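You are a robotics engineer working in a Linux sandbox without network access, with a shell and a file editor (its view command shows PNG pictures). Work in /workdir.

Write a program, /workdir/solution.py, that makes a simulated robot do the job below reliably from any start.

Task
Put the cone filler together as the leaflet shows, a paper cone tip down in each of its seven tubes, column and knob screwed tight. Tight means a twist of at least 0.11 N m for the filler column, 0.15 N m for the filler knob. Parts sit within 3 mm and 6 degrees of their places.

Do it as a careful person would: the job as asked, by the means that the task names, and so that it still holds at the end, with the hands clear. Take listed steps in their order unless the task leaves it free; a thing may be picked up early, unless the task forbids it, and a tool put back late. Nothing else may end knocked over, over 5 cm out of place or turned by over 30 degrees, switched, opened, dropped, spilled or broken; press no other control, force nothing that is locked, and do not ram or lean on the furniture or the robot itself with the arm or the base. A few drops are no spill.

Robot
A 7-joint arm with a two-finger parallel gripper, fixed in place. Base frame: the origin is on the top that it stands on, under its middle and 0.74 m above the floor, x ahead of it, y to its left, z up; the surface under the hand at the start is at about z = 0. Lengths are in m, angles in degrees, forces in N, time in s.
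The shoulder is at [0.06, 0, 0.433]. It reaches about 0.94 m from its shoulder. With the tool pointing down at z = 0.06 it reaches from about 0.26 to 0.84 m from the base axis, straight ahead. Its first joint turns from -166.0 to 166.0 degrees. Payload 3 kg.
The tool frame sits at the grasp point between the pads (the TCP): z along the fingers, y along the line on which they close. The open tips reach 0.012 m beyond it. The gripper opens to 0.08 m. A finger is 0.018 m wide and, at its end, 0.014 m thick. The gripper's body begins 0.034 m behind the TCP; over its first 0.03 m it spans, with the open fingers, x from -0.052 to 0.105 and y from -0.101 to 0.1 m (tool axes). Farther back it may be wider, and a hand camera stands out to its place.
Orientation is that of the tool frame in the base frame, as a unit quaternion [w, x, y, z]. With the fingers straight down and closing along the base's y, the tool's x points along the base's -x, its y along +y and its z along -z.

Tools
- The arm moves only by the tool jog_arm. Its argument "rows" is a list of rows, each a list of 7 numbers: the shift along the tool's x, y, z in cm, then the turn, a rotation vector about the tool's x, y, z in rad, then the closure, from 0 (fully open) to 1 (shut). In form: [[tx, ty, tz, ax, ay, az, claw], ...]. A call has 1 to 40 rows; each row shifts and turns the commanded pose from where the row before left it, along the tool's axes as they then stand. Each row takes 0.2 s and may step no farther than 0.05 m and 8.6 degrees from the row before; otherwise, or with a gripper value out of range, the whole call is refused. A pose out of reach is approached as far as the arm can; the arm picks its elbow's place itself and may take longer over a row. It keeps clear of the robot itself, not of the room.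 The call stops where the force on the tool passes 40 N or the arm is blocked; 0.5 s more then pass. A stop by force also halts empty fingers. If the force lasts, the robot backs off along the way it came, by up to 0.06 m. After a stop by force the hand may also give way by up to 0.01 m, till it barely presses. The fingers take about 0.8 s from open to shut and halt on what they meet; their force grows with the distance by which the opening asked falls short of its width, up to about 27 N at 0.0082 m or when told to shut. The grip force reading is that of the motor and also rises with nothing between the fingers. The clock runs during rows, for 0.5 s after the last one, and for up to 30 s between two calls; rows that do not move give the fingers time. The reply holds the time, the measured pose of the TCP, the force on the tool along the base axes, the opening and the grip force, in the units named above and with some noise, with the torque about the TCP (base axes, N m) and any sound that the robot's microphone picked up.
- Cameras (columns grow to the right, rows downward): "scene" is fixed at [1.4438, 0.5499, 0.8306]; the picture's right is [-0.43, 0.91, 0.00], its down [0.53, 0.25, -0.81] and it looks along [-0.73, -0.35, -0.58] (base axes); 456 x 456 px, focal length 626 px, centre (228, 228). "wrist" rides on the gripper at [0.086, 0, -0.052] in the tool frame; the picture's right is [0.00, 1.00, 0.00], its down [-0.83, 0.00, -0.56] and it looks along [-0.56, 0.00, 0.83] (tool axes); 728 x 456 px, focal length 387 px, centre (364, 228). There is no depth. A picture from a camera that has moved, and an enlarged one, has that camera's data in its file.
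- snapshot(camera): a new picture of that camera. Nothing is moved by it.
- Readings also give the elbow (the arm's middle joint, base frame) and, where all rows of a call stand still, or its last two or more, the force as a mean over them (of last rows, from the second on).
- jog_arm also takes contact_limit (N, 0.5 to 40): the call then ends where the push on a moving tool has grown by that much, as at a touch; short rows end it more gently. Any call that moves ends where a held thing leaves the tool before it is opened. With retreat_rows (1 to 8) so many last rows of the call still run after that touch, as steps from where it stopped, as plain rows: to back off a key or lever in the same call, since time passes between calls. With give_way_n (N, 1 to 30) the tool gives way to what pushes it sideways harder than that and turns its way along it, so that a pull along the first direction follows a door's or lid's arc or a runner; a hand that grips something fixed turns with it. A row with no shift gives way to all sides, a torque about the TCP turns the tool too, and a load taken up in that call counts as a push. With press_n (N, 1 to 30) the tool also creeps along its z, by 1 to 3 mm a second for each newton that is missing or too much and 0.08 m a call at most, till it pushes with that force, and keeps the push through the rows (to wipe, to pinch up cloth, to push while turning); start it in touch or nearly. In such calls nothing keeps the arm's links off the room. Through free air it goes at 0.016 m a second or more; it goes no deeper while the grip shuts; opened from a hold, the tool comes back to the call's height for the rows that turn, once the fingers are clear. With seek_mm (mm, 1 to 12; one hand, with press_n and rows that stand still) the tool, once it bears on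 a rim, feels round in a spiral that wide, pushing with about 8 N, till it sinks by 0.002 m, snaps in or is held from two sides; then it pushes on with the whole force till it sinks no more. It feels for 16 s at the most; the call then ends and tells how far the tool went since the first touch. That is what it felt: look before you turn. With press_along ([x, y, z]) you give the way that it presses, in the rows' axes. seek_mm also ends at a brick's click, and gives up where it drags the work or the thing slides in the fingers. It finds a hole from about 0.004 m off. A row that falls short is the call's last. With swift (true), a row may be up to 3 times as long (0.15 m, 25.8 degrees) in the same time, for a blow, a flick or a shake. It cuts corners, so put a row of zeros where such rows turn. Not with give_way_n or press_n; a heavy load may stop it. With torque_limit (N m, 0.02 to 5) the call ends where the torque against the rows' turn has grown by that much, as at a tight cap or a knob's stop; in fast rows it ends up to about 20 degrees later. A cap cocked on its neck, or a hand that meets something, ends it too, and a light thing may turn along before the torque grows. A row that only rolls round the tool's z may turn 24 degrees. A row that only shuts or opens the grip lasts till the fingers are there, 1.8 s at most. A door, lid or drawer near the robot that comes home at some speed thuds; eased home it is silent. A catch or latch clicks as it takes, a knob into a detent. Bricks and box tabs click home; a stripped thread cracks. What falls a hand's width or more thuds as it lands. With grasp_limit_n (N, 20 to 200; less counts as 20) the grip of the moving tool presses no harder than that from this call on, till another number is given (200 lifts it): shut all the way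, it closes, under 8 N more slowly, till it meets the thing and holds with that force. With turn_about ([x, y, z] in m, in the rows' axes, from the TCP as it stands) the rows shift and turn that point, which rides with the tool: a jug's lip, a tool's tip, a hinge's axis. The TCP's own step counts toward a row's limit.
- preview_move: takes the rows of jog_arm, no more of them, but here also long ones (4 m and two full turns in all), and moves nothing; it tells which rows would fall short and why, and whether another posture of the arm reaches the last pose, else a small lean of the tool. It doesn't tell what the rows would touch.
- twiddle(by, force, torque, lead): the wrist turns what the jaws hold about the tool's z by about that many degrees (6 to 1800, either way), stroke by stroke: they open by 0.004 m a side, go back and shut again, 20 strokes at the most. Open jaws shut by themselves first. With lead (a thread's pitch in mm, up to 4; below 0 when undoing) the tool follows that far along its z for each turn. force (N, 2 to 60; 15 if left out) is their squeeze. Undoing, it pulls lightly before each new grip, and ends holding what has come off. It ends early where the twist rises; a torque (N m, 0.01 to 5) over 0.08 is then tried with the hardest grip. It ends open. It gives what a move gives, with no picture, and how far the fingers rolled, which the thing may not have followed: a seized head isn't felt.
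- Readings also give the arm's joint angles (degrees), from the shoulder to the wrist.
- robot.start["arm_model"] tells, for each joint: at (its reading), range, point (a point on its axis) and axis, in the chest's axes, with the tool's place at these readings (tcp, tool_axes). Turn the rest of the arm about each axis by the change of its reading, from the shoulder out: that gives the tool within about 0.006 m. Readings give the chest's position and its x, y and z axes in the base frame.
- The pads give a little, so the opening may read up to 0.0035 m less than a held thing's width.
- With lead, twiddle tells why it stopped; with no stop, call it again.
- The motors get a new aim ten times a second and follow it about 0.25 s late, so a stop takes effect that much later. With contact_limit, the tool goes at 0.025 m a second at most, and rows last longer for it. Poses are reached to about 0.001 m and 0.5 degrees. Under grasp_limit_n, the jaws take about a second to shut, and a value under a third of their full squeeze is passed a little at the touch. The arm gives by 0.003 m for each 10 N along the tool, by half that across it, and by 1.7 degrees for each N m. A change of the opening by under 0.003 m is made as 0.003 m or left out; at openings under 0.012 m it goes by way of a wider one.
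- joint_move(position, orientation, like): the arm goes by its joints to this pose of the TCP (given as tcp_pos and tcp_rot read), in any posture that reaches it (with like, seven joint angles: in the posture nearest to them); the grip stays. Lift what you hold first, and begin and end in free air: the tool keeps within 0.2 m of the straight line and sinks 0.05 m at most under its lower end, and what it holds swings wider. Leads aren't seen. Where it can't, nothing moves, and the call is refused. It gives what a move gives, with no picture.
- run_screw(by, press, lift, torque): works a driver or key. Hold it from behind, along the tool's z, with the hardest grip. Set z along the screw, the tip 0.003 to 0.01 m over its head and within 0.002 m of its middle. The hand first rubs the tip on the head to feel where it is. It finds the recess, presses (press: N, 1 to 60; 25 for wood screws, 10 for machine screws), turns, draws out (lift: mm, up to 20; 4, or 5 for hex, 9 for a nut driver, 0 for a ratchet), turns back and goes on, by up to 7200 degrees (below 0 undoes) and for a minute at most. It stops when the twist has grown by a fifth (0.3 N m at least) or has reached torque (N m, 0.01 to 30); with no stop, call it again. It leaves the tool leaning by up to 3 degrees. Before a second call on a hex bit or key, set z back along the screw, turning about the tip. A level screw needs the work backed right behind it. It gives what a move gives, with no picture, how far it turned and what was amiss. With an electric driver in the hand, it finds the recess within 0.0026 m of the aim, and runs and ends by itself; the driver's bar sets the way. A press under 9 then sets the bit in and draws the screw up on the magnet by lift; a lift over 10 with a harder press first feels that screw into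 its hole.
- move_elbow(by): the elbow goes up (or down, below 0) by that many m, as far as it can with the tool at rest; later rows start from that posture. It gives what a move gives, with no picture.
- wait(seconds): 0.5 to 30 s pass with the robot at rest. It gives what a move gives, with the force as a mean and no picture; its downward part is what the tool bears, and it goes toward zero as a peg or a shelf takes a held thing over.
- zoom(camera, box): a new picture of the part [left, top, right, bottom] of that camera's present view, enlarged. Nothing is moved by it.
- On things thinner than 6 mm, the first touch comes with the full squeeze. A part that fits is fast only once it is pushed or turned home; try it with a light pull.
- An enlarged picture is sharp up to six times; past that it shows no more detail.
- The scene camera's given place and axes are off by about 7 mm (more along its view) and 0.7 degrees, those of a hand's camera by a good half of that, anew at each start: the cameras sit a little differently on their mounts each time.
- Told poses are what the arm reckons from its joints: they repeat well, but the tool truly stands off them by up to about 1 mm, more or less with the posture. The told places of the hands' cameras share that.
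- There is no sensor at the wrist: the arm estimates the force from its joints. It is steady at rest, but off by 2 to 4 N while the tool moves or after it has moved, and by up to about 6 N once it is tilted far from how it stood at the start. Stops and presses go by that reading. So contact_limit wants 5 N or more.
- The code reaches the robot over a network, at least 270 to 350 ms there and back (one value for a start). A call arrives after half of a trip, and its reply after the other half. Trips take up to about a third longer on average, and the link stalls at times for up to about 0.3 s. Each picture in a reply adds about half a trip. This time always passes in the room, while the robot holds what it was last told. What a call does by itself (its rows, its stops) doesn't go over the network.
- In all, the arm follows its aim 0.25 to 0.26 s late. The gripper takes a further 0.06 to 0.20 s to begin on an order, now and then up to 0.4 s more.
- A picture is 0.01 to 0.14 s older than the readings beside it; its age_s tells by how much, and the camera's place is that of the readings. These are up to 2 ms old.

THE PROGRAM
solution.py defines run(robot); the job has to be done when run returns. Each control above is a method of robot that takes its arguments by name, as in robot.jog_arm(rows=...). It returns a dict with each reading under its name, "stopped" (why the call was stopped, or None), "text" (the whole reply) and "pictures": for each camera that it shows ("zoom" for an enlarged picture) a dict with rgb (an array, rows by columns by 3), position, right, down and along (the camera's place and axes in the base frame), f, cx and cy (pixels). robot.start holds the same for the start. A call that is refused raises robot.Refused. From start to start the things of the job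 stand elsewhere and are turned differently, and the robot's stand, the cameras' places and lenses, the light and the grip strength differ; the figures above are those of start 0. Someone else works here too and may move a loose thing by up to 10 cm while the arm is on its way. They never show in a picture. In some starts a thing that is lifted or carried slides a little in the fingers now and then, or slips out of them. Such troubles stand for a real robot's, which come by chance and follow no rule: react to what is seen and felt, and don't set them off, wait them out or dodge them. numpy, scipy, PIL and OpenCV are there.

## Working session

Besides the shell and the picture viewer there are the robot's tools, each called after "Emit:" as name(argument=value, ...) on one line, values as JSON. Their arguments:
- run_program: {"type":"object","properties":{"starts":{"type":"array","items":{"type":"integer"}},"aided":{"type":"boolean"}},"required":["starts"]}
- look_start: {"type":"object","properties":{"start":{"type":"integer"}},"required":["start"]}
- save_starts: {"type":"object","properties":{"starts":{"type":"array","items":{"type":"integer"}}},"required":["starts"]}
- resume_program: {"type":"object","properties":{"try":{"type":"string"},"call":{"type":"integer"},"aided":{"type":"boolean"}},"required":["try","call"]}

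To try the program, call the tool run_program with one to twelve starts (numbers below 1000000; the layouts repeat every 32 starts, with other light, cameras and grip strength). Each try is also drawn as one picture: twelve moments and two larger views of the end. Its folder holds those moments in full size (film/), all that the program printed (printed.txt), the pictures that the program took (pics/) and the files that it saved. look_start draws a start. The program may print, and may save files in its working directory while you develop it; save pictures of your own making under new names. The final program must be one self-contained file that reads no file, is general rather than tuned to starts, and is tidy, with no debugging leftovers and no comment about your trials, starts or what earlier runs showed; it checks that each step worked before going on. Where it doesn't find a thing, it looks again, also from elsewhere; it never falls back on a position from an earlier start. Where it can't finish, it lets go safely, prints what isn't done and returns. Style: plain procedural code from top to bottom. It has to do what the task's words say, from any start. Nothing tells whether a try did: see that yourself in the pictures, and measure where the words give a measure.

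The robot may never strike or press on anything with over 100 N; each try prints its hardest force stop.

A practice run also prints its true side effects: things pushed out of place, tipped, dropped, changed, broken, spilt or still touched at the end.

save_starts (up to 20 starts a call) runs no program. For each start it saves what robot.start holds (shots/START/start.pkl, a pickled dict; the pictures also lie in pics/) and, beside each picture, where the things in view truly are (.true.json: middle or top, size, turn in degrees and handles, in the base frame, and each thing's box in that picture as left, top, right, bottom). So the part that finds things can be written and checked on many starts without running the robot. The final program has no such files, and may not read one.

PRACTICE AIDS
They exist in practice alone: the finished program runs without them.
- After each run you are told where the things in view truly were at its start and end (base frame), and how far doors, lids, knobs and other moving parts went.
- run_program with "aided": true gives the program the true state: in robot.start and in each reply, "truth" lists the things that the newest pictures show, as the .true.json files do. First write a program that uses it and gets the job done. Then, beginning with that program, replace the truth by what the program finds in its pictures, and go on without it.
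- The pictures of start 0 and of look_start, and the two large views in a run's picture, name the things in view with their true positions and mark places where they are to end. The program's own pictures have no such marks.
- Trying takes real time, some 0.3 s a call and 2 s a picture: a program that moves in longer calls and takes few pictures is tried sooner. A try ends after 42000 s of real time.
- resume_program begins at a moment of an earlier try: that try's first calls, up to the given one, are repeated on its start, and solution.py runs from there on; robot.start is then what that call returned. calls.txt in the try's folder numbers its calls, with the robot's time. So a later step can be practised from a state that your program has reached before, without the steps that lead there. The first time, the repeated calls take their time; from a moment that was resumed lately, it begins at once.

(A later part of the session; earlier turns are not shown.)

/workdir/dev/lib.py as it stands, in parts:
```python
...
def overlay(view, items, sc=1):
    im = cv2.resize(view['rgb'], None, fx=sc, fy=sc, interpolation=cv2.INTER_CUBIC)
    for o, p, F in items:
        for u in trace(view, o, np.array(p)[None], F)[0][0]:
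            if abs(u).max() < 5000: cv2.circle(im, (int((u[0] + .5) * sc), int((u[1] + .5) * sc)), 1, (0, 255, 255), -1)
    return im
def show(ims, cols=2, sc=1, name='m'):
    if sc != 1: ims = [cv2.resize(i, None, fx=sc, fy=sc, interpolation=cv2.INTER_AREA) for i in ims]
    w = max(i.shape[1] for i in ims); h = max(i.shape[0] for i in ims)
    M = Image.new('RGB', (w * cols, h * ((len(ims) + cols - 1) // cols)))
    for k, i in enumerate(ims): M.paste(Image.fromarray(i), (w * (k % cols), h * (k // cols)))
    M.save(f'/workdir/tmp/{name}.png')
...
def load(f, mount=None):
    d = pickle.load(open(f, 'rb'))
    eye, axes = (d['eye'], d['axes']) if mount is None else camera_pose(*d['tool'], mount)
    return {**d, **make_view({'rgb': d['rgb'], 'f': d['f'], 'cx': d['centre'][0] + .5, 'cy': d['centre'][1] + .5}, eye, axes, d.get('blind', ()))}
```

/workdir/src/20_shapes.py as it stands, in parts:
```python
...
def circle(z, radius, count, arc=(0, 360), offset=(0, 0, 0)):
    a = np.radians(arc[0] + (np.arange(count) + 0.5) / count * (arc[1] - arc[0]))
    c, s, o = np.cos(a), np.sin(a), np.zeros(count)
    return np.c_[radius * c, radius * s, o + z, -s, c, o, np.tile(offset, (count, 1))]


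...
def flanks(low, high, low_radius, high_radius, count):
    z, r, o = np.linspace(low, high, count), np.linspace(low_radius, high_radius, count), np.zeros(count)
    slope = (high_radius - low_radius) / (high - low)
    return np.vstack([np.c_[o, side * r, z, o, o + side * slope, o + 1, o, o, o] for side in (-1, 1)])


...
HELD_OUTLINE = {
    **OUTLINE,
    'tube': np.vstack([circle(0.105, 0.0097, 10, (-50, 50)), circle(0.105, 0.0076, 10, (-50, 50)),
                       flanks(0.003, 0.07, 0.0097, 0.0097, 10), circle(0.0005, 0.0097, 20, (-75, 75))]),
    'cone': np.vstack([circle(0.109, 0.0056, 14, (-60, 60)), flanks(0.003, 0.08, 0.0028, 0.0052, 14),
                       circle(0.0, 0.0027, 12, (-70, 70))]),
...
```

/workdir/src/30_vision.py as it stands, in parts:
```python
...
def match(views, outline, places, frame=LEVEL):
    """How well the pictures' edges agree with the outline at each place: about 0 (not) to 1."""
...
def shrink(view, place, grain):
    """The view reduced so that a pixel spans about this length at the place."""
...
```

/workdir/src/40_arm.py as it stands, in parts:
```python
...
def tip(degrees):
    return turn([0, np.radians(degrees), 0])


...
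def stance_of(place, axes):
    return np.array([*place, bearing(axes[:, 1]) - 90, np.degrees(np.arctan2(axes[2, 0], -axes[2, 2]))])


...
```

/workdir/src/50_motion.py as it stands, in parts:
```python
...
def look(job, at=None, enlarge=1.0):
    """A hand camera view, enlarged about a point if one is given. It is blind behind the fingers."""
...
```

View /workdir/tmp/m.png

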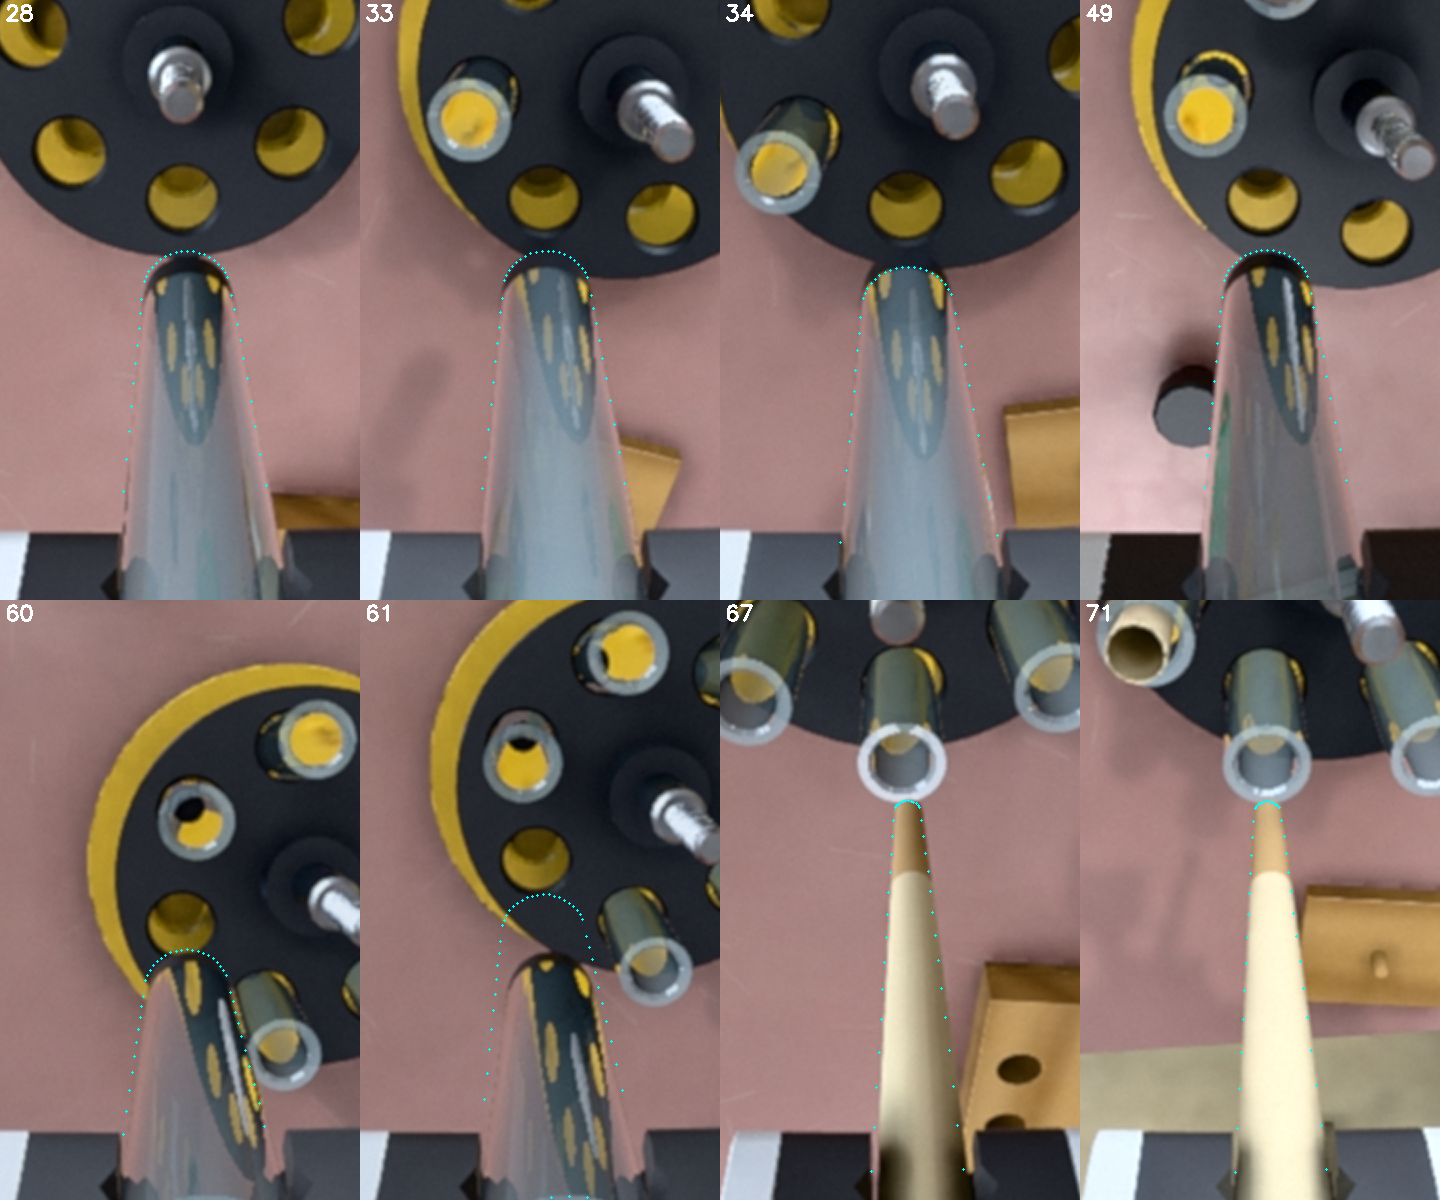

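```bash
cd /workdir/dev; cat > v2.py <<'EOF'
import sys
from lib import *
cols=int(sys.argv[1]); ims=[]
for run,idx in zip(sys.argv[2::2], sys.argv[3::2]):
  fs=sorted(glob.glob(f'/workdir/runs/{run}*/*look.pkl'))
  for i in eval(idx):
    v=load(fs[i]); held=[p for p in v['parts'] if p['state']=='held']
    items=[]
    if held:
        h=held[0]; pl,ax=v['tool']; items=[(HELD_OUTLINE[h['kind']], pl+ax@h['offset'], ax@h['turn'])]
    im=overlay(v,items,2)[330:, 2*364-140:2*364+140].copy()
    cv2.putText(im,str(i),(5,20),0,0.7,(255,255,255),2); ims.append(im)
show(ims,cols)
EOF
python3 v2.py 6 033_start0 "[28,33,60,71]" 033_start2 "[28,29,30,31,32,33,34]" 033_start4 "[39]"; cd ..; sed -n '/STEP tube 0/,$p' runs/033_start2/log.txt | cut -c1-190 | head -90
```

```text
STEP tube 0 0
  #99 jog_ t298 [267.0, -371.6, 191.2, -38.1, 0.0] q [-64, 9, 3, 151, -1, 20, -22] F [2.5, -2.3, -2.6] M [0.34, 0.42, -0.11] w 0.0276 0.1  
grips [(5.2, [108.0, 14.0]), (5.2, [-72.0, 14.0]), (5.3, [-84.0, 14.0])]
way 4.4 0.2 29.6
  #100 join t303 [504.7, -321.9, 200.0, -251.6, 13.9] q [-40, 20, 2, 133, -31, 17, -117] F [1.2, -0.2, -2.8] M [0.17, 0.06, -0.08] w 0.0276 0.0  
  #101 join t304 [504.6, -321.5, 176.1, -251.9, 13.9] q [-38, 24, 0, 132, -33, 14, -114] F [1.4, -0.2, 0.9] M [0.11, 0.19, -0.01] w 0.0276 0.0  
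  look 26
sight tube 0.71 [1.2, 1.0, -0.4] [505.7, -320.7, 5.6]
  #103 jog_ t306 [505.3, -321.5, 134.6, -251.9, 13.9] q [-35, 31, -4, 130, -36, 10, -110] F [1.6, -1.5, 0.3] M [0.2, 0.31, -0.02] w 0.0276 0.1  
  look 27
sight tube 0.59 [-0.3, 0.1, -0.7] [505.5, -320.6, 4.9]
  #105 jog_ t309 [505.8, -321.0, 104.5, -251.9, 13.9] q [-32, 36, -6, 128, -38, 6, -108] F [0.9, -0.3, -0.2] M [0.04, 0.15, 0.01] w 0.0276 0.0  
  #106 jog_ t310 [505.9, -321.0, 104.8, -251.9, 13.9] q [-32, 36, -6, 128, -38, 6, -108] F [1.0, -0.3, -0.1] M [0.04, 0.15, 0.01] w 0.0181 19.8  
  #107 jog_ t312 [505.0, -321.2, 140.0, -251.9, 13.9] q [-35, 30, -3, 130, -36, 10, -111] F [2.4, -0.8, -2.4] M [0.14, 0.25, -0.06] w 0.0181 20.1  
ends [(2.2, [4.0, 14.0]), (2.2, [-8.0, 14.0]), (2.4, [16.0, 14.0])]
way 28.4 0.335 12.0
  #108 join t314 [505.2, -320.5, 260.1, -251.8, 14.0] q [-43, 12, 7, 134, -24, 24, -123] F [3.1, -0.8, -0.2] M [0.16, 0.41, -0.21] w 0.0181 19.7  
  #109 join t315 [456.0, -332.9, 334.7, 82.1, 13.9] q [-42, 0, 5, 136, -20, 39, -105] F [1.2, -1.4, -1.4] M [0.13, 0.16, -0.02] w 0.0181 19.7  
  #110 join t317 [308.2, -367.2, 335.1, 4.3, 14.1] q [-29, -6, -23, 140, -17, 56, -45] F [2.0, -2.3, -1.4] M [0.24, 0.28, -0.07] w 0.0181 20.1  
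  #111 join t319 [308.7, -367.1, 275.6, 4.4, 14.0] q [-29, 1, -24, 142, -16, 46, -45] F [-0.6, -1.4, -2.4] M [0.23, -0.02, -0.11] w 0.0181 19.8  
  #112 jog_ t321 [309.0, -367.7, 239.8, 4.4, 14.1] q [-29, 6, -23, 143, -15, 40, -45] F [2.6, -0.2, -1.1] M [0.06, 0.23, -0.06] w 0.0181 19.9  
  look 28
held tube before 0.45 best 0.45 final 0.60 moved [-0.5, 0.2, -0.6] turned [ 0.  -0.2  0. ] offset [-25.0, 0.2, 96.3] 
mouth disc 0.86 [-0.2, -0.1, 1.2] 0.0
  #114 jog_ t325 [308.3, -367.7, 177.0, 4.4, 14.1] q [-31, 16, -22, 142, -11, 30, -46] F [-0.5, -1.8, -1.0] M [0.18, -0.04, -0.05] w 0.0181 20.0  
  look 29
held tube before 0.60 best 0.72 final 0.75 moved [-5.2, -0.1, 1.4] turned [ 0.1 -1.1  0.1] offset [-30.3, 0.1, 97.7] SLID
mouth disc 0.84 [0.0, -0.2, 0.8] 0.0
ends [(1.7, [4.0, 15.0]), (1.7, [-8.0, 15.0]), (1.8, [-20.0, 15.0])]
way 21.1 0.287 9.2
  #116 join t329 [305.2, -368.0, 287.2, 4.0, 15.1] q [21, -1, -74, 141, -18, 49, -44] F [1.2, -2.4, -0.4] M [0.24, 0.05, -0.05] w 0.0181 20.0  
  #117 join t331 [305.9, -368.6, 277.3, 4.1, 15.0] q [1, 1, -54, 142, -16, 47, -45] F [0.5, -0.2, -1.0] M [0.08, 0.14, -0.02] w 0.0181 20.2  
  #118 jog_ t333 [305.4, -368.3, 242.1, 4.1, 15.1] q [0, 9, -52, 143, -9, 40, -49] F [0.0, -3.5, -2.5] M [0.29, 0.25, -0.12] w 0.0181 20.4  
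  look 30
held tube before 0.58 best 0.58 final 0.61 moved [-0.1, 1.1, 0.0] turned [-0.5 -0.  -0.5] offset [-30.3, 1.2, 97.7] 
mouth disc 0.85 [-0.5, -0.1, 1.1] -0.0
  #120 jog_ t337 [305.2, -368.2, 180.3, 4.0, 15.0] q [-7, 20, -43, 143, 3, 30, -56] F [1.1, -0.5, -1.0] M [-0.01, 0.2, -0.04] w 0.018 20.1  
  look 31
held tube before 0.71 best 0.71 final 0.75 moved [-0.0, -0.8, 0.0] turned [0.4 0.  0.4] offset [-30.4, 0.4, 97.8] 
mouth disc 0.82 [0.1, -0.3, 1.0] 0.1
  #122 jog_ t339 [306.2, -368.0, 173.9, 4.1, 15.1] q [-8, 22, -42, 142, 4, 30, -57] F [0.8, -0.5, -0.9] M [0.12, 0.26, -0.19] w 0.018 20.3  
  #123 jog_ t341 [306.2, -368.0, 166.6, 4.1, 15.0] q [-9, 23, -40, 142, 5, 29, -57] F [1.4, -3.4, 1.5] M [0.41, 0.2, -0.12] w 0.018 20.3 NOT stopped in row 5: the force on the tool changed b
  #124 jog_ t342 [306.2, -368.0, 168.4, 4.1, 15.0] q [-9, 22, -41, 142, 5, 30, -57] F [1.9, -1.7, -1.4] M [0.21, 0.29, -0.11] w 0.018 20.3  
  #125 jog_ t344 [306.0, -367.9, 166.0, 4.1, 15.0] q [-10, 23, -40, 142, 5, 29, -57] F [2.2, -2.8, -0.6] M [0.31, 0.37, -0.08] w 0.018 19.8 NOT stopped in row 3: the force on the tool change
  TEXT jog_arm mean force: [1.76, -1.27, 5.47] | joints allow a turn about the tool's z of: [210.0, -170.0] | the tool went since the first touch: [0.0003, 0.0008, -0.001]
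  #126 jog_ t361 [306.7, -367.5, 164.9, 4.7, 15.4] q [-10, 23, -40, 142, 4, 29, -57] F [2.0, -2.1, 8.3] M [0.19, 0.43, -0.06] w 0.0179 20.3 NOT 
FELT [0.4, -0.2, 6.6]
  #127 jog_ t362 [306.3, -367.2, 165.0, 4.4, 15.5] q [-10, 23, -40, 142, 4, 29, -57] F [-1.0, -1.6, 0.1] M [0.23, -0.07, -0.18] w 0.0179 20.3 NOT stopped in row 2: the force on the tool chan
  #128 jog_ t363 [306.2, -367.5, 166.8, 4.4, 15.5] q [-10, 22, -40, 142, 4, 30, -56] F [-0.3, -3.0, -2.3] M [0.43, 0.03, -0.17] w 0.0179 19.6  
  #129 jog_ t365 [306.3, -367.1, 164.9, 4.0, 15.4] q [-10, 23, -40, 142, 4, 30, -56] F [-0.9, -2.1, -1.4] M [0.31, -0.17, -0.08] w 0.0179 20.2 NOT stopped in row 2: the force on the tool cha
ends [(1.7, [4.0, 15.0]), (1.8, [-8.0, 15.0]), (1.9, [-20.0, 15.0])]
way 25.1 0.287 0.0
  #130 join t367 [304.7, -368.1, 286.9, 4.1, 15.2] q [28, -2, -80, 141, -19, 49, -43] F [0.6, -1.9, -1.4] M [0.39, 0.18, -0.07] w 0.0179 20.2  
  #131 join t369 [305.4, -368.6, 277.6, 4.3, 15.3] q [3, 2, -56, 142, -15, 47, -46] F [2.1, -0.8, -0.9] M [0.08, 0.34, 0.06] w 0.0179 19.9  
  #132 jog_ t371 [305.1, -368.7, 242.6, 4.1, 15.3] q [-2, 8, -50, 143, -10, 41, -48] F [0.8, -1.4, -1.9] M [0.18, 0.18, -0.16] w 0.0179 20.2  
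  look 32
held tube before 0.08 best 0.37 final 0.41 moved [5.3, 0.1, 2.1] turned [-0.1  4.  -0.1] offset [-25.0, 0.5, 99.8] SLID
mouth disc 0.84 [-0.7, -0.2, 1.4] 2.2
ends [(2.1, [4.0, 11.0]), (2.1, [-8.0, 11.0]), (2.2, [-20.0, 11.0])]
way 19.9 0.288 23.5
  #134 join t374 [303.1, -368.4, 278.0, 3.7, 11.2] q [22, -2, -76, 144, -17, 44, -45] F [0.5, 0.3, -3.3] M [0.15, 0.19, -0.04] w 0.0179 19.8  
  #135 jog_ t376 [302.9, -368.4, 242.6, 3.8, 11.2] q [17, 12, -69, 145, 3, 37, -59] F [1.5, -0.6, -1.0] M [0.12, 0.29, -0.02] w 0.0179 20.2  
  look 33
held tube before 0.43 best 0.43 final 0.46 moved [0.5, 0.4, -0.0] turned [-0.2  0.2 -0.2] offset [-24.5, 0.9, 99.8] 
mouth disc 0.85 [-1.0, 0.1, 0.9] 2.3
  #137 jog_ t380 [302.3, -368.7, 180.7, 3.8, 11.2] q [1, 23, -51, 144, 18, 29, -68] F [0.8, -0.8, -0.8] M [0.08, 0.23, 0.11] w 0.0179 20.2  
  look 34
held tube before 0.24 best 0.42 final 0.43 moved [35.8, -0.1, -6.2] turned [-0.1 21.6  0.1] offset [11.3, 0.8, 93.6] SLID
mouth disc 0.94 [-0.9, -0.2, 1.0] 2.2
TROUBLE the tube would not go in
MARK trouble138 138 cpu 28
```

View /workdir/tmp/m.png

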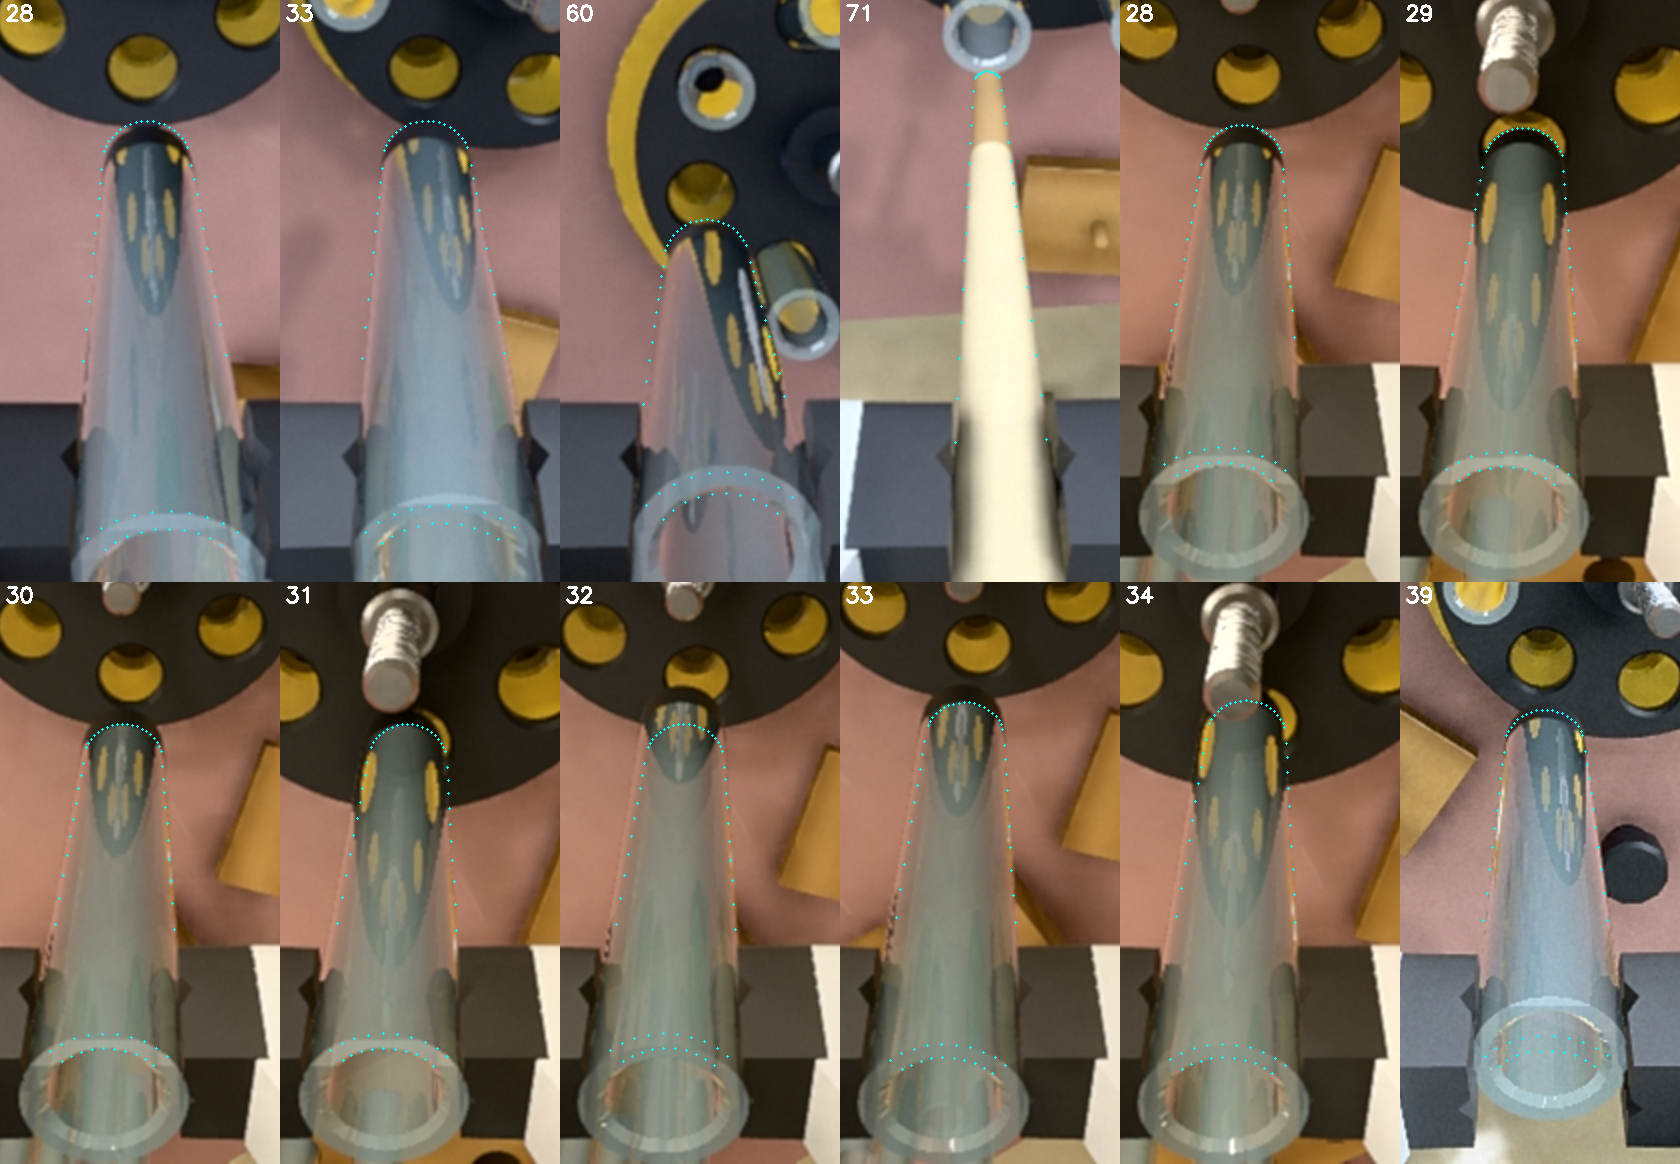

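```bash
cd /workdir/dev; cat > h1.py <<'EOF'
from lib import *
def held_looks(runs, kinds):
    out=[]
    for run in runs:
        for d in sorted(glob.glob(f'/workdir/runs/{run}*')):
            first=None
            for f in sorted(glob.glob(d+'/*look.pkl')):
                raw=pickle.load(open(f,'rb')); held=[p for p in (raw.get('parts') or []) if p['state']=='held']
                if not held: first=None; continue
                if first is None: first=held[0]
                if first['kind'] in kinds: out.append((f.split('/')[-2][-6:]+':'+f.split('/')[-1][:3], f, first))
    return out
def unblind(f):
    v=load(f); v['clear']=np.pad(np.ones(np.array(v['clear'].shape)-4,np.float32),2); v['blind']=[]; return v
if __name__=='__main__':
    L=[(n,unblind(f),h) for n,f,h in held_looks(['033'],['tube'])]
    L=[x for x in L if x[0] not in ('start4:039','start4:040','start4:041','start2:032','start2:033','start2:034')]
    print(len(L))
    def mean(o, sub=L): return np.mean([match([v],o,v['tool'][0]+v['tool'][1]@h['offset'],v['tool'][1]@h['turn'])[0] for n,v,h in sub])
    for st in ('start0','start2','start4'):
        S=[x for x in L if x[0].startswith(st)]
        print(st)
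        print(' flank', [(round(r*1e3,1),round(mean(flanks(0.01,0.06,r,r,12),S),2)) for r in np.arange(0.0086,0.0101,0.0002)])
        print(' tip', [(round(z*1e3,1),round(mean(circle(z,0.0093,20,(-60,60)),S),2)) for z in np.arange(-0.003,0.0101,0.001)])
        for arc in ((-50,50),(130,230),(60,120)):
            print(' top',arc, [(round(r*1e3,1),round(mean(circle(0.105,r,20,arc),S),2)) for r in np.arange(0.006,0.0111,0.0004)])
EOF
python3 h1.py | sed 's/np.float64//g'; python3 -c "
import json
for t in json.load(open('/workdir/shots/0/pics/000_scene.true.json'))['things']: print({k:v for k,v in t.items() if k!='box'})" | cut -c1-220 | head -30
```

```text
35
start0
 flank [((8.6), (0.61)), ((8.8), (0.59)), ((9.0), (0.57)), ((9.2), (0.54)), ((9.4), (0.51)), ((9.6), (0.47)), ((9.8), (0.42)), ((10.0), (0.35))]
 tip [((-3.0), (0.34)), ((-2.0), (0.48)), ((-1.0), (0.6)), ((0.0), (0.68)), ((1.0), (0.73)), ((2.0), (0.74)), ((3.0), (0.71)), ((4.0), (0.64)), ((5.0), (0.57)), ((6.0), (0.53)), ((7.0), (0.55)), ((8.0), (0.56)), ((9.0), (0.59)), ((10.0), (0.62))]
 top (-50, 50) [((6.0), (-0.13)), ((6.4), (-0.12)), ((6.8), (-0.08)), ((7.2), (0.03)), ((7.6), (0.26)), ((8.0), (0.32)), ((8.4), (0.31)), ((8.8), (0.28)), ((9.2), (0.21)), ((9.6), (0.27)), ((10.0), (0.41)), ((10.4), (0.4)), ((10.8), (0.28))]
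 top (130, 230) [((6.0), (0.0)), ((6.4), (0.0)), ((6.8), (0.0)), ((7.2), (0.0)), ((7.6), (0.0)), ((8.0), (0.0)), ((8.4), (0.0)), ((8.8), (0.0)), ((9.2), (0.0)), ((9.6), (0.0)), ((10.0), (0.0)), ((10.4), (0.0)), ((10.8), (0.0))]
 top (60, 120) [((6.0), (0.27)), ((6.4), (0.24)), ((6.8), (0.09)), ((7.2), (0.24)), ((7.6), (0.38)), ((8.0), (0.37)), ((8.4), (0.46)), ((8.8), (0.46)), ((9.2), (0.3)), ((9.6), (0.12)), ((10.0), (0.0)), ((10.4), (-0.08)), ((10.8), (-0.1))]
start2
 flank [((8.6), (0.71)), ((8.8), (0.59)), ((9.0), (0.49)), ((9.2), (0.45)), ((9.4), (0.4)), ((9.6), (0.33)), ((9.8), (0.27)), ((10.0), (0.24))]
 tip [((-3.0), (0.34)), ((-2.0), (0.4)), ((-1.0), (0.49)), ((0.0), (0.62)), ((1.0), (0.7)), ((2.0), (0.7)), ((3.0), (0.64)), ((4.0), (0.53)), ((5.0), (0.4)), ((6.0), (0.25)), ((7.0), (0.32)), ((8.0), (0.57)), ((9.0), (0.76)), ((10.0), (0.79))]
 top (-50, 50) [((6.0), (-0.15)), ((6.4), (0.18)), ((6.8), (0.75)), ((7.2), (0.86)), ((7.6), (0.53)), ((8.0), (0.2)), ((8.4), (0.35)), ((8.8), (0.65)), ((9.2), (0.7)), ((9.6), (0.44)), ((10.0), (0.01)), ((10.4), (-0.17)), ((10.8), (-0.21))]
 top (130, 230) [((6.0), (0.51)), ((6.4), (0.75)), ((6.8), (0.32)), ((7.2), (-0.16)), ((7.6), (-0.15)), ((8.0), (0.42)), ((8.4), (0.79)), ((8.8), (0.62)), ((9.2), (0.11)), ((9.6), (0.13)), ((10.0), (0.5)), ((10.4), (0.65)), ((10.8), (0.45))]
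 top (60, 120) [((6.0), (0.71)), ((6.4), (0.49)), ((6.8), (0.3)), ((7.2), (0.07)), ((7.6), (0.23)), ((8.0), (0.32)), ((8.4), (0.23)), ((8.8), (0.16)), ((9.2), (0.53)), ((9.6), (0.92)), ((10.0), (0.89)), ((10.4), (0.41)), ((10.8), (0.09))]
start4
 flank [((8.6), (0.54)), ((8.8), (0.52)), ((9.0), (0.54)), ((9.2), (0.58)), ((9.4), (0.59)), ((9.6), (0.57)), ((9.8), (0.51)), ((10.0), (0.42))]
 tip [((-3.0), (0.38)), ((-2.0), (0.49)), ((-1.0), (0.62)), ((0.0), (0.73)), ((1.0), (0.8)), ((2.0), (0.78)), ((3.0), (0.7)), ((4.0), (0.59)), ((5.0), (0.47)), ((6.0), (0.37)), ((7.0), (0.36)), ((8.0), (0.49)), ((9.0), (0.62)), ((10.0), (0.67))]
 top (-50, 50) [((6.0), (-0.14)), ((6.4), (-0.1)), ((6.8), (0.08)), ((7.2), (0.34)), ((7.6), (0.47)), ((8.0), (0.38)), ((8.4), (0.2)), ((8.8), (0.11)), ((9.2), (0.32)), ((9.6), (0.54)), ((10.0), (0.51)), ((10.4), (0.25)), ((10.8), (0.03))]
 top (130, 230) [((6.0), (0.32)), ((6.4), (0.09)), ((6.8), (0.04)), ((7.2), (0.12)), ((7.6), (0.23)), ((8.0), (0.28)), ((8.4), (0.29)), ((8.8), (0.37)), ((9.2), (0.47)), ((9.6), (0.45)), ((10.0), (0.25)), ((10.4), (0.05)), ((10.8), (-0.02))]
 top (60, 120) [((6.0), (0.5)), ((6.4), (0.37)), ((6.8), (0.23)), ((7.2), (0.18)), ((7.6), (0.31)), ((8.0), (0.34)), ((8.4), (0.41)), ((8.8), (0.5)), ((9.2), (0.69)), ((9.6), (0.49)), ((10.0), (0.32)), ((10.4), (0.1)), ((10.8), (0.01))]
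{'name': 'filler base', 'centre': [0.488, 0.069, 0.017], 'size': [0.15, 0.15, 0.034], 'yaw': 178.0, 'tilt': 0, 'foot_top_z': [0.0, 0.034]}
{'name': 'guide disc', 'centre': [0.732, 0.034, 0.011], 'size': [0.121, 0.124, 0.022], 'yaw': 113.0, 'tilt': 0, 'foot_top_z': [0.0, 0.022]}
{'name': 'cone tube', 'centre': [0.822, 0.222, 0.059], 'size': [0.019, 0.019, 0.105], 'yaw': -175.0, 'tilt': 0, 'foot_top_z': [0.006, 0.111]}
{'name': 'paper cone', 'centre': [0.339, 0.272, 0.061], 'size': [0.012, 0.012, 0.109], 'yaw': -177.0, 'tilt': 0, 'foot_top_z': [0.006, 0.115]}
{'name': 'cone tube', 'centre': [0.78, 0.219, 0.059], 'size': [0.019, 0.019, 0.105], 'yaw': -175.0, 'tilt': 0, 'foot_top_z': [0.006, 0.111]}
{'name': 'paper cone', 'centre': [0.297, 0.27, 0.061], 'size': [0.012, 0.012, 0.109], 'yaw': -177.0, 'tilt': 0, 'foot_top_z': [0.006, 0.115]}
{'name': 'cone tube', 'centre': [0.738, 0.215, 0.059], 'size': [0.019, 0.019, 0.105], 'yaw': -175.0, 'tilt': 0, 'foot_top_z': [0.006, 0.111]}
{'name': 'paper cone', 'centre': [0.255, 0.268, 0.061], 'size': [0.012, 0.012, 0.109], 'yaw': -177.0, 'tilt': 0, 'foot_top_z': [0.006, 0.115]}
{'name': 'cone tube', 'centre': [0.696, 0.212, 0.059], 'size': [0.019, 0.019, 0.105], 'yaw': -175.0, 'tilt': 0, 'foot_top_z': [0.006, 0.111]}
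{'name': 'paper cone', 'centre': [0.213, 0.266, 0.061], 'size': [0.012, 0.012, 0.109], 'yaw': -177.0, 'tilt': 0, 'foot_top_z': [0.006, 0.115]}
{'name': 'cone tube', 'centre': [0.805, 0.17, 0.059], 'size': [0.019, 0.019, 0.105], 'yaw': -175.0, 'tilt': 0, 'foot_top_z': [0.006, 0.111]}
{'name': 'paper cone', 'centre': [0.32, 0.221, 0.061], 'size': [0.012, 0.012, 0.109], 'yaw': -177.0, 'tilt': 0, 'foot_top_z': [0.006, 0.115]}
{'name': 'cone tube', 'centre': [0.763, 0.167, 0.059], 'size': [0.019, 0.019, 0.105], 'yaw': -175.0, 'tilt': 0, 'foot_top_z': [0.006, 0.111]}
{'name': 'paper cone', 'centre': [0.278, 0.219, 0.061], 'size': [0.012, 0.012, 0.109], 'yaw': -177.0, 'tilt': 0, 'foot_top_z': [0.006, 0.115]}
{'name': 'cone tube', 'centre': [0.721, 0.164, 0.059], 'size': [0.019, 0.019, 0.105], 'yaw': -175.0, 'tilt': 0, 'foot_top_z': [0.006, 0.111]}
{'name': 'paper cone', 'centre': [0.236, 0.217, 0.061], 'size': [0.012, 0.012, 0.109], 'yaw': -177.0, 'tilt': 0, 'foot_top_z': [0.006, 0.115]}
```

```bash
cd /workdir/dev; cat > h2.py <<'EOF'
from h1 import *
HO={'tube': np.vstack([circle(0.105, 0.0096, 28), circle(0.105, 0.0075, 20), flanks(0.012, 0.07, 0.0093, 0.0093, 7), circle(0.001, 0.0094, 16, (-70, 70)), circle(0.0097, 0.0093, 8, (-45, 45))]),
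    'cone': np.vstack([circle(0.109, 0.0056, 14, (-60, 60)), flanks(0.003, 0.08, 0.0028, 0.0052, 12), circle(0.0, 0.0027, 12, (-70, 70)), circle(0.026,0.0035,12,(-70,70))])}
def scan(v,h,o,grain=0.0005):
    place,axes=v['tool']; c=shrink(v,place,grain); res=[]
    aside, along = (a.ravel() for a in np.meshgrid(np.arange(-0.003, 0.00301, 0.0005), np.arange(-0.012, 0.025, 0.0005)))
    for pitch in np.arange(-15,15.1,0.75):
        frame = tip(pitch) @ h['turn']
        offs = tip(pitch) @ h['offset'] + np.outer(aside, np.cross([0, 1, 0], frame[:, 2])) - np.outer(along, frame[:, 2])
        s = match([c], o, place + offs @ axes.T, axes @ frame)
        res.append(np.c_[s, along*1e3, aside*1e3, 0*s+pitch])
    return np.vstack(res)
if __name__=='__main__':
    kind=sys.argv[1]
    for n,f,h in held_looks(sys.argv[2:],[kind]):
        v=unblind(f); r=scan(v,h,HO[kind]); b=r[r[:,0].argmax()]
        far=r[(abs(r[:,1]-b[1])>3)|(abs(r[:,3]-b[3])>2)]; s=far[far[:,0].argmax()]
        z=r[(abs(r[:,1])<1.1)&(abs(r[:,2])<0.6)&(abs(r[:,3])<0.8)]
        print(n,'lean %.0f'%stance_of(*v['tool'])[4],'best',b.round(2).tolist(),'second',s.round(2).tolist(),'zero %.2f'%z[:,0].max())
EOF
python3 h2.py tube 033; python3 h2.py cone 033
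```

```text
start0:028 lean 14 best [0.6, 1.5, 1.5, 0.0] second [0.56, -3.0, -2.5, -1.5] zero 0.58
start0:029 lean 14 best [0.67, 2.5, 2.5, 0.0] second [0.65, -0.5, 0.0, -0.75] zero 0.66
start0:033 lean 14 best [0.41, 4.5, 2.5, 0.75] second [0.41, 4.5, 2.5, -1.5] zero 0.38
start0:034 lean 13 best [0.42, 5.0, 3.0, -0.75] second [0.41, 3.0, -1.0, 9.75] zero 0.30
start0:035 lean 13 best [0.62, 5.0, 3.0, 0.0] second [0.6, 2.0, 0.5, -0.75] zero 0.57
start0:039 lean 14 best [0.51, 3.5, 3.0, 0.75] second [0.48, 0.0, -0.5, -0.75] zero 0.48
start0:040 lean 14 best [0.67, 2.5, 2.0, 0.0] second [0.66, 3.5, 3.0, 3.0] zero 0.67
start0:044 lean 14 best [0.69, 4.0, 2.5, 0.75] second [0.66, 1.0, 0.0, 0.0] zero 0.66
start0:045 lean 15 best [0.68, 3.5, 2.0, 0.0] second [0.67, -1.5, -2.5, -1.5] zero 0.67
start0:049 lean 14 best [0.74, 0.5, -1.0, -0.75] second [0.72, 4.5, 3.0, 0.75] zero 0.72
start0:050 lean 11 best [0.7, 2.5, 1.0, 0.0] second [0.65, -0.5, -1.5, -0.75] zero 0.67
start0:051 lean 12 best [0.7, 4.5, 2.0, 0.0] second [0.67, 1.5, -1.0, -0.75] zero 0.61
start0:055 lean 21 best [0.61, 4.5, 3.0, 1.5] second [0.6, 1.5, 1.0, 0.75] zero 0.59
start0:056 lean 22 best [0.69, 2.0, 1.0, -0.75] second [0.69, -1.0, -1.0, -1.5] zero 0.69
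start0:060 lean 28 best [0.57, 6.5, 2.5, 9.0] second [0.55, 3.0, 0.0, 8.25] zero 0.48
start0:061 lean 21 best [0.46, 4.0, 2.0, -8.25] second [0.45, 0.5, 0.5, -9.0] zero 0.45
start0:062 lean 28 best [0.56, 7.0, 3.0, 9.0] second [0.54, 4.0, 0.5, 8.25] zero 0.48
start0:063 lean 28 best [0.68, 7.0, 3.0, 0.0] second [0.68, 0.0, -0.5, -1.5] zero 0.67
start2:028 lean 14 best [0.63, 3.0, 3.0, 0.75] second [0.63, 0.0, 0.5, 0.0] zero 0.63
start2:029 lean 14 best [0.75, -0.5, 0.5, 0.0] second [0.72, 3.0, 3.0, 0.75] zero 0.75
start2:030 lean 15 best [0.57, 0.5, 1.5, -1.5] second [0.54, 3.0, 3.0, 0.75] zero 0.55
start2:031 lean 15 best [0.71, -0.5, 0.5, -1.5] second [0.67, 2.5, 3.0, -1.5] zero 0.70
start2:032 lean 15 best [0.56, -1.0, 0.5, 3.75] second [0.54, 2.0, 3.0, 4.5] zero 0.41
start2:033 lean 11 best [0.55, -1.5, 0.0, 3.75] second [0.52, 2.0, 2.5, 4.5] zero 0.42
start2:034 lean 11 best [0.46, 0.0, 1.5, 1.5] second [0.44, 1.5, 2.5, 6.75] zero 0.45
start4:028 lean 14 best [0.61, -2.5, -2.0, -0.75] second [0.6, 0.5, 0.5, 0.0] zero 0.60
start4:029 lean 14 best [0.65, -2.0, -1.5, -0.75] second [0.65, 1.0, 1.0, 0.0] zero 0.65
start4:033 lean 14 best [0.54, -0.5, -1.5, -0.75] second [0.51, 5.0, 3.0, 0.75] zero 0.53
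start4:034 lean 17 best [0.52, -0.5, -1.5, -0.75] second [0.49, 2.5, 1.0, 0.0] zero 0.51
start4:035 lean 17 best [0.68, 0.5, -0.5, -1.5] second [0.65, 0.0, -1.5, 0.75] zero 0.66
start4:039 lean 14 best [0.51, 4.0, -2.0, -0.75] second [0.5, 7.0, 0.5, 0.0] zero 0.26
start4:040 lean 12 best [0.59, 4.0, -2.0, -0.75] second [0.57, 7.0, 0.5, 0.0] zero 0.31
start4:041 lean 12 best [0.59, 5.5, -0.5, -1.5] second [0.58, 8.5, 2.0, -0.75] zero 0.30
start4:045 lean 14 best [0.62, 0.5, 0.0, 0.0] second [0.6, 4.0, 2.5, 0.75] zero 0.62
start4:046 lean 15 best [0.67, 0.0, -0.5, -0.75] second [0.65, -3.0, -3.0, -1.5] zero 0.67
start4:050 lean 14 best [0.66, 1.5, 1.5, 0.0] second [0.63, -1.5, -1.0, -0.75] zero 0.64
start4:051 lean 15 best [0.66, -1.0, -0.5, -0.75] second [0.64, 2.0, 2.5, 0.0] zero 0.66
start4:055 lean 21 best [0.58, 3.0, 2.5, 0.75] second [0.56, -0.5, 0.0, 0.0] zero 0.56
start4:056 lean 22 best [0.62, 4.5, 3.0, 0.0] second [0.6, 1.5, 1.5, 0.0] zero 0.59
start4:060 lean 35 best [0.64, 0.5, -0.5, 0.0] second [0.64, 6.0, 1.5, 6.75] zero 0.64
start4:061 lean 35 best [0.71, -0.5, -1.0, 3.0] second [0.7, 2.0, 0.5, 0.0] zero 0.70
start0:067 lean 0 best [0.62, 0.5, -1.5, -1.5] second [0.61, 3.5, 2.5, 0.0] zero 0.62
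start0:071 lean 0 best [0.68, -1.5, 3.0, 4.5] second [0.68, 6.5, 3.0, -0.75] zero 0.66
start0:072 lean 5 best [0.78, -2.0, 1.0, 2.25] second [0.78, 2.5, 3.0, 1.5] zero 0.77
start4:065 lean -0 best [0.61, 2.0, 2.5, 0.75] second [0.61, -1.5, -2.0, -0.75] zero 0.61
start4:069 lean 7 best [0.63, 3.5, 3.0, 0.75] second [0.61, 0.5, -0.5, -0.75] zero 0.61
start4:073 lean 7 best [0.61, 3.0, 2.5, 0.75] second [0.6, -0.5, -1.5, -0.75] zero 0.60
start4:074 lean 9 best [0.69, -2.5, 0.5, 1.5] second [0.68, -6.0, -1.5, 1.5] zero 0.66
start4:075 lean 3 best [0.58, 3.0, 3.0, 0.75] second [0.57, -0.5, -1.0, -0.75] zero 0.57
```

```bash
cd /workdir; grep -l "SLID" runs/*/log.txt | head -20; grep -h "SLID" runs/0[0-2]*/log.txt runs/03[0-2]*/log.txt | cut -c1-160; grep -n "GRIP = " -A2 src_v1/*.py; ls runs; sed -n '/STEP tube 2/,/STEP tube 3/p' runs/033_start0/log.txt | cut -c1-200 | tail -22
```

```text
runs/031_start0/log.txt
runs/033_start0/log.txt
runs/033_start2/log.txt
runs/033_start4/log.txt
held tube before 0.21 best 0.50 final 0.50 moved [2.5, 0.5, -10.3] turned [-0.   0.5 -0.1] offset [-21.7, 0.5, 86.4] SLID
src_v1/75_pick.py:6:GRIP = {'column': (0.0975, 0.014, 0.03), 'disc': (0.0185, 0.03, 0.045), 'tube': (0.1, 0.019, 0.028),
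src_v1/75_pick.py-7-        'cone': (0.092, 0.0115, 0.022), 'dish': (0.0245, 0.03, 0.045), 'knob': (0.02, 0.031, 0.044)}
src_v1/75_pick.py-8-# Height of the part's foot when it is let go on the filler, and the opening that lets it go.
002_start1
003_start1
004_start3
005_start3
006_start3
007_start0
007_start1
007_start2
007_start4
008_start1
009_start1
010_start1
011_start1
012_start1
013_start1
014_start1
015_start1
016_start1
017_start1
018_start1
019_start1
020_start1
021_start1
022_start1
023_start1
024_start1
025_start1
026_start1
027_start1
028_start1
029_start1
030_start0
030_start2
030_start3
030_start4
031_start0
032_start0
033_start0
033_start2
033_start3
033_start4
  #162 jog_ t389 [469.6, 108.6, 239.9, -213.0, 13.6] q [0, -1, 14, 156, -32, 18, -103] F [-0.4, 0.7, 1.4] M [0.04, -0.21, 0.07] w 0.0179 27.6  
  look 39
held tube before 0.34 best 0.34 final 0.40 moved [-1.3, 0.5, -0.1] turned [-0.2 -0.7 -0.2] offset [-25.1, 0.5, 97.3] 
mouth disc 0.77 [0.3, 0.5, 0.9] -0.4
  #164 jog_ t393 [470.1, 109.1, 178.1, -213.1, 14.1] q [2, 12, 8, 151, -60, 13, -80] F [0.7, -1.2, -0.8] M [0.23, -0.15, -0.01] w 0.0179 27.2  
  look 40
held tube before 0.56 best 0.56 final 0.57 moved [-0.4, -0.2, -0.1] turned [ 0.1 -0.2  0.1] offset [-25.5, 0.4, 97.2] 
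mouth disc 0.76 [0.5, 0.6, 0.8] -0.4
  #166 jog_ t395 [470.8, 109.1, 172.7, -213.2, 14.6] q [3, 13, 7, 150, -63, 13, -77] F [1.7, 0.2, -1.1] M [0.0, 0.01, 0.01] w 0.0179 27.5  
  #167 jog_ t397 [471.0, 109.0, 155.9, -213.2, 14.6] q [4, 16, 4, 148, -69, 12, -71] F [0.0, 1.9, -1.0] M [-0.05, -0.1, -0.02] w 0.0179 27.3  
  #168 jog_ t400 [470.5, 109.1, 120.1, -213.1, 14.6] q [8, 24, 0, 144, -81, 10, -59] F [1.2, 0.4, 0.0] M [-0.06, -0.12, 0.01] w 0.0179 27.0 NOT stopped in row 11: the force on the tool changed by as m
  #169 jog_ t401 [470.6, 109.2, 122.3, -213.2, 14.6] q [7, 23, 1, 144, -80, 10, -60] F [-0.7, -0.1, 0.0] M [0.25, -0.31, 0.1] w 0.0179 27.2  
  #170 jog_ t402 [471.2, 109.6, 120.3, -213.2, 14.7] q [8, 24, 0, 144, -81, 10, -59] F [-3.9, -0.9, 7.4] M [-0.13, 0.27, -0.31] w 0.0179 27.3 NOT stopped in row 2: the force on the tool changed by as 
  TEXT jog_arm mean force: [-0.42, -0.31, 5.95] | joints allow a turn about the tool's z of: [170.0, -150.0] | the tool went since the first touch: [-0.0027, 0.0, -0.0005]
  #171 jog_ t421 [467.8, 109.5, 109.9, -211.6, 15.1] q [9, 26, -1, 142, -88, 9, -53] F [4.4, -8.0, 5.9] M [-0.12, -0.09, -0.04] w 0.0179 26.7 NOT 
FELT [-2.3, -0.9, -6.6]
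  #172 jog_ t423 [467.9, 109.7, 109.9, -211.6, 15.1] q [9, 26, -1, 142, -88, 9, -53] F [0.7, 0.5, 0.8] M [0.11, -0.06, -0.04] w 0.0239 0.1  
  #173 jog_ t425 [465.4, 112.2, 157.1, -211.5, 14.3] q [5, 16, 4, 149, -70, 10, -71] F [-0.9, 1.6, -0.5] M [-0.15, -0.07, -0.18] w 0.0239 0.0 NOT 
  look 41
SEATED tube 0.65 [-0.2, -1.1, -0.0] -11.4
MARK tube2 174 cpu 25
STEP tube 3 0
```

```bash
cd /workdir; sed -n '/STEP disc/,$p' runs/033_start3/log.txt | cut -c1-210 | head -60; tail -5 runs/033_start3/calls.txt | cut -c1-300
```

```text
STEP disc None 0
  #82 jog_ t241 [450.6, -27.4, 169.7, -268.1, 0.2] q [-30, 11, 22, 156, -17, 14, -84] F [0.4, -2.1, -0.5] M [0.18, 0.04, -0.19] w 0.045 0.1  
grips [(6.8, [158.0, 0.0]), (6.9, [182.0, 0.0]), (6.9, [170.0, 0.0])]
way 96.1 0.25 19.4
  REFUSED joint_move it found no way there; nothing moved
  #83 jog_ t246 [306.6, 121.4, 208.5, -201.5, 0.0] q [-24, -27, 69, 174, 59, 30, -170] F [0.3, -0.9, 2.2] M [0.16, -0.07, -0.07] w 0.045 0.2  
  REFUSED joint_move it found no way there; nothing moved
  #84 jog_ t248 [300.9, 118.6, 205.5, -201.7, -0.1] q [-27, -33, 76, 174, 67, 35, -175] F [-1.3, -1.3, 0.9] M [0.19, -0.13, 0.0] w 0.045 0.1 NOT 
way 104.5 0.25 35.3
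  #85 join t252 [353.5, 144.3, 249.7, -180.9, -0.0] q [58, -20, -39, 168, -25, 30, -136] F [-1.0, -2.7, 1.2] M [0.25, 0.01, 0.03] w 0.045 0.1  
  #86 join t256 [235.9, 86.3, 148.9, -177.9, 0.2] q [37, 10, -29, 166, -131, -7, -42] F [-0.5, -1.8, 2.0] M [0.21, -0.01, -0.09] w 0.045 0.0  
  #87 join t258 [236.0, 86.2, 118.6, -178.1, 0.3] q [10, 17, 0, 162, -142, 0, -30] F [1.2, -0.5, 0.3] M [0.1, 0.08, -0.03] w 0.045 0.1  
  #88 join t259 [236.1, 86.3, 88.1, -177.7, 0.1] q [1, 25, 8, 160, -142, 6, -32] F [0.1, -2.1, 0.5] M [0.22, 0.02, -0.07] w 0.045 0.1  
  look 22
sight disc 0.93 [-1.0, -0.7, 0.3] [234.6, 85.6, 0.3]
  #90 jog_ t261 [234.4, 85.9, 45.6, -177.7, 0.1] q [-4, 36, 12, 156, -148, 13, -28] F [0.0, -2.0, -0.5] M [0.27, 0.1, -0.05] w 0.045 0.1  
  look 23
sight disc 0.89 [-0.1, -0.2, -0.4] [234.6, 85.5, -0.1]
  #92 jog_ t264 [234.8, 85.9, 18.4, -177.7, 0.1] q [-4, 42, 12, 153, -150, 16, -26] F [1.8, -3.4, -0.3] M [0.27, 0.24, 0.01] w 0.045 0.0  
  #93 jog_ t265 [234.7, 86.0, 18.6, -177.7, 0.1] q [-4, 42, 12, 153, -150, 16, -26] F [0.6, -2.4, 4.7] M [-0.24, 0.2, -0.07] w 0.0295 43.5  
  #94 jog_ t267 [234.4, 85.9, 53.3, -177.7, 0.1] q [-3, 34, 12, 157, -148, 12, -28] F [0.5, 0.1, -1.6] M [0.14, 0.12, -0.19] w 0.0295 42.8  
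ends [(0.1, [374.0, 0.0]), (0.2, [323.0, 0.0]), (0.4, [426.0, 0.0])]
way 100.6 0.204 22.4
  #95 join t269 [234.8, 85.6, 113.8, -177.9, -0.0] q [12, 19, 0, 161, -147, 0, -24] F [-0.4, -1.6, -0.2] M [0.12, 0.09, -0.09] w 0.0295 42.9  
  #96 join t270 [234.4, 85.7, 143.2, -177.9, 0.0] q [29, 12, -18, 164, -142, -6, -28] F [-0.9, -3.4, -0.2] M [0.38, -0.1, -0.16] w 0.0295 42.6  
  REFUSED joint_move it found no way there; nothing moved
  #97 jog_ t272 [234.4, 85.6, 199.7, -177.9, 0.0] q [105, 5, -85, 162, -165, -18, 4] F [0.3, -1.2, 0.2] M [0.23, 0.08, -0.14] w 0.0295 42.7 NOT 
way 71.3 0.204 23.0
  #98 join t275 [295.0, 75.2, 200.1, -205.3, -0.1] q [87, 23, -83, 159, -126, -29, -20] F [-0.8, -1.6, -3.0] M [0.12, 0.01, -0.1] w 0.0295 42.6  
  REFUSED joint_move it found no way there; nothing moved
  #99 jog_ t278 [452.2, 38.9, 200.1, 69.9, -0.1] q [22, 25, -21, 124, -164, -33, 100] F [-1.2, -1.8, 0.8] M [0.16, -0.02, 0.0] w 0.0295 44.0 NOT 
way 142.0 0.254 23.0
  REFUSED joint_move it found no way there; nothing moved
  #100 jog_ t280 [452.0, 38.9, 203.5, 69.9, -0.1] q [22, 25, -21, 124, -164, -33, 100] F [-1.4, -0.2, -2.2] M [0.03, -0.06, -0.11] w 0.0295 42.7 NOT 
way 142.8 0.254 23.0
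  REFUSED joint_move it found no way there; nothing moved
  #101 jog_ t282 [450.6, 38.4, 207.2, 69.9, -0.6] q [22, 24, -21, 125, -164, -32, 100] F [-0.2, -0.2, -1.1] M [0.04, 0.07, -0.16] w 0.0295 42.9 NOT 
TROUBLE the disc could not be brought to the filler
MARK trouble101 101 cpu 19
97 272.3 s jog_arm
98 274.6 s joint_move
99 278.4 s jog_arm
100 280.0 s jog_arm
101 281.6 s jog_arm
```

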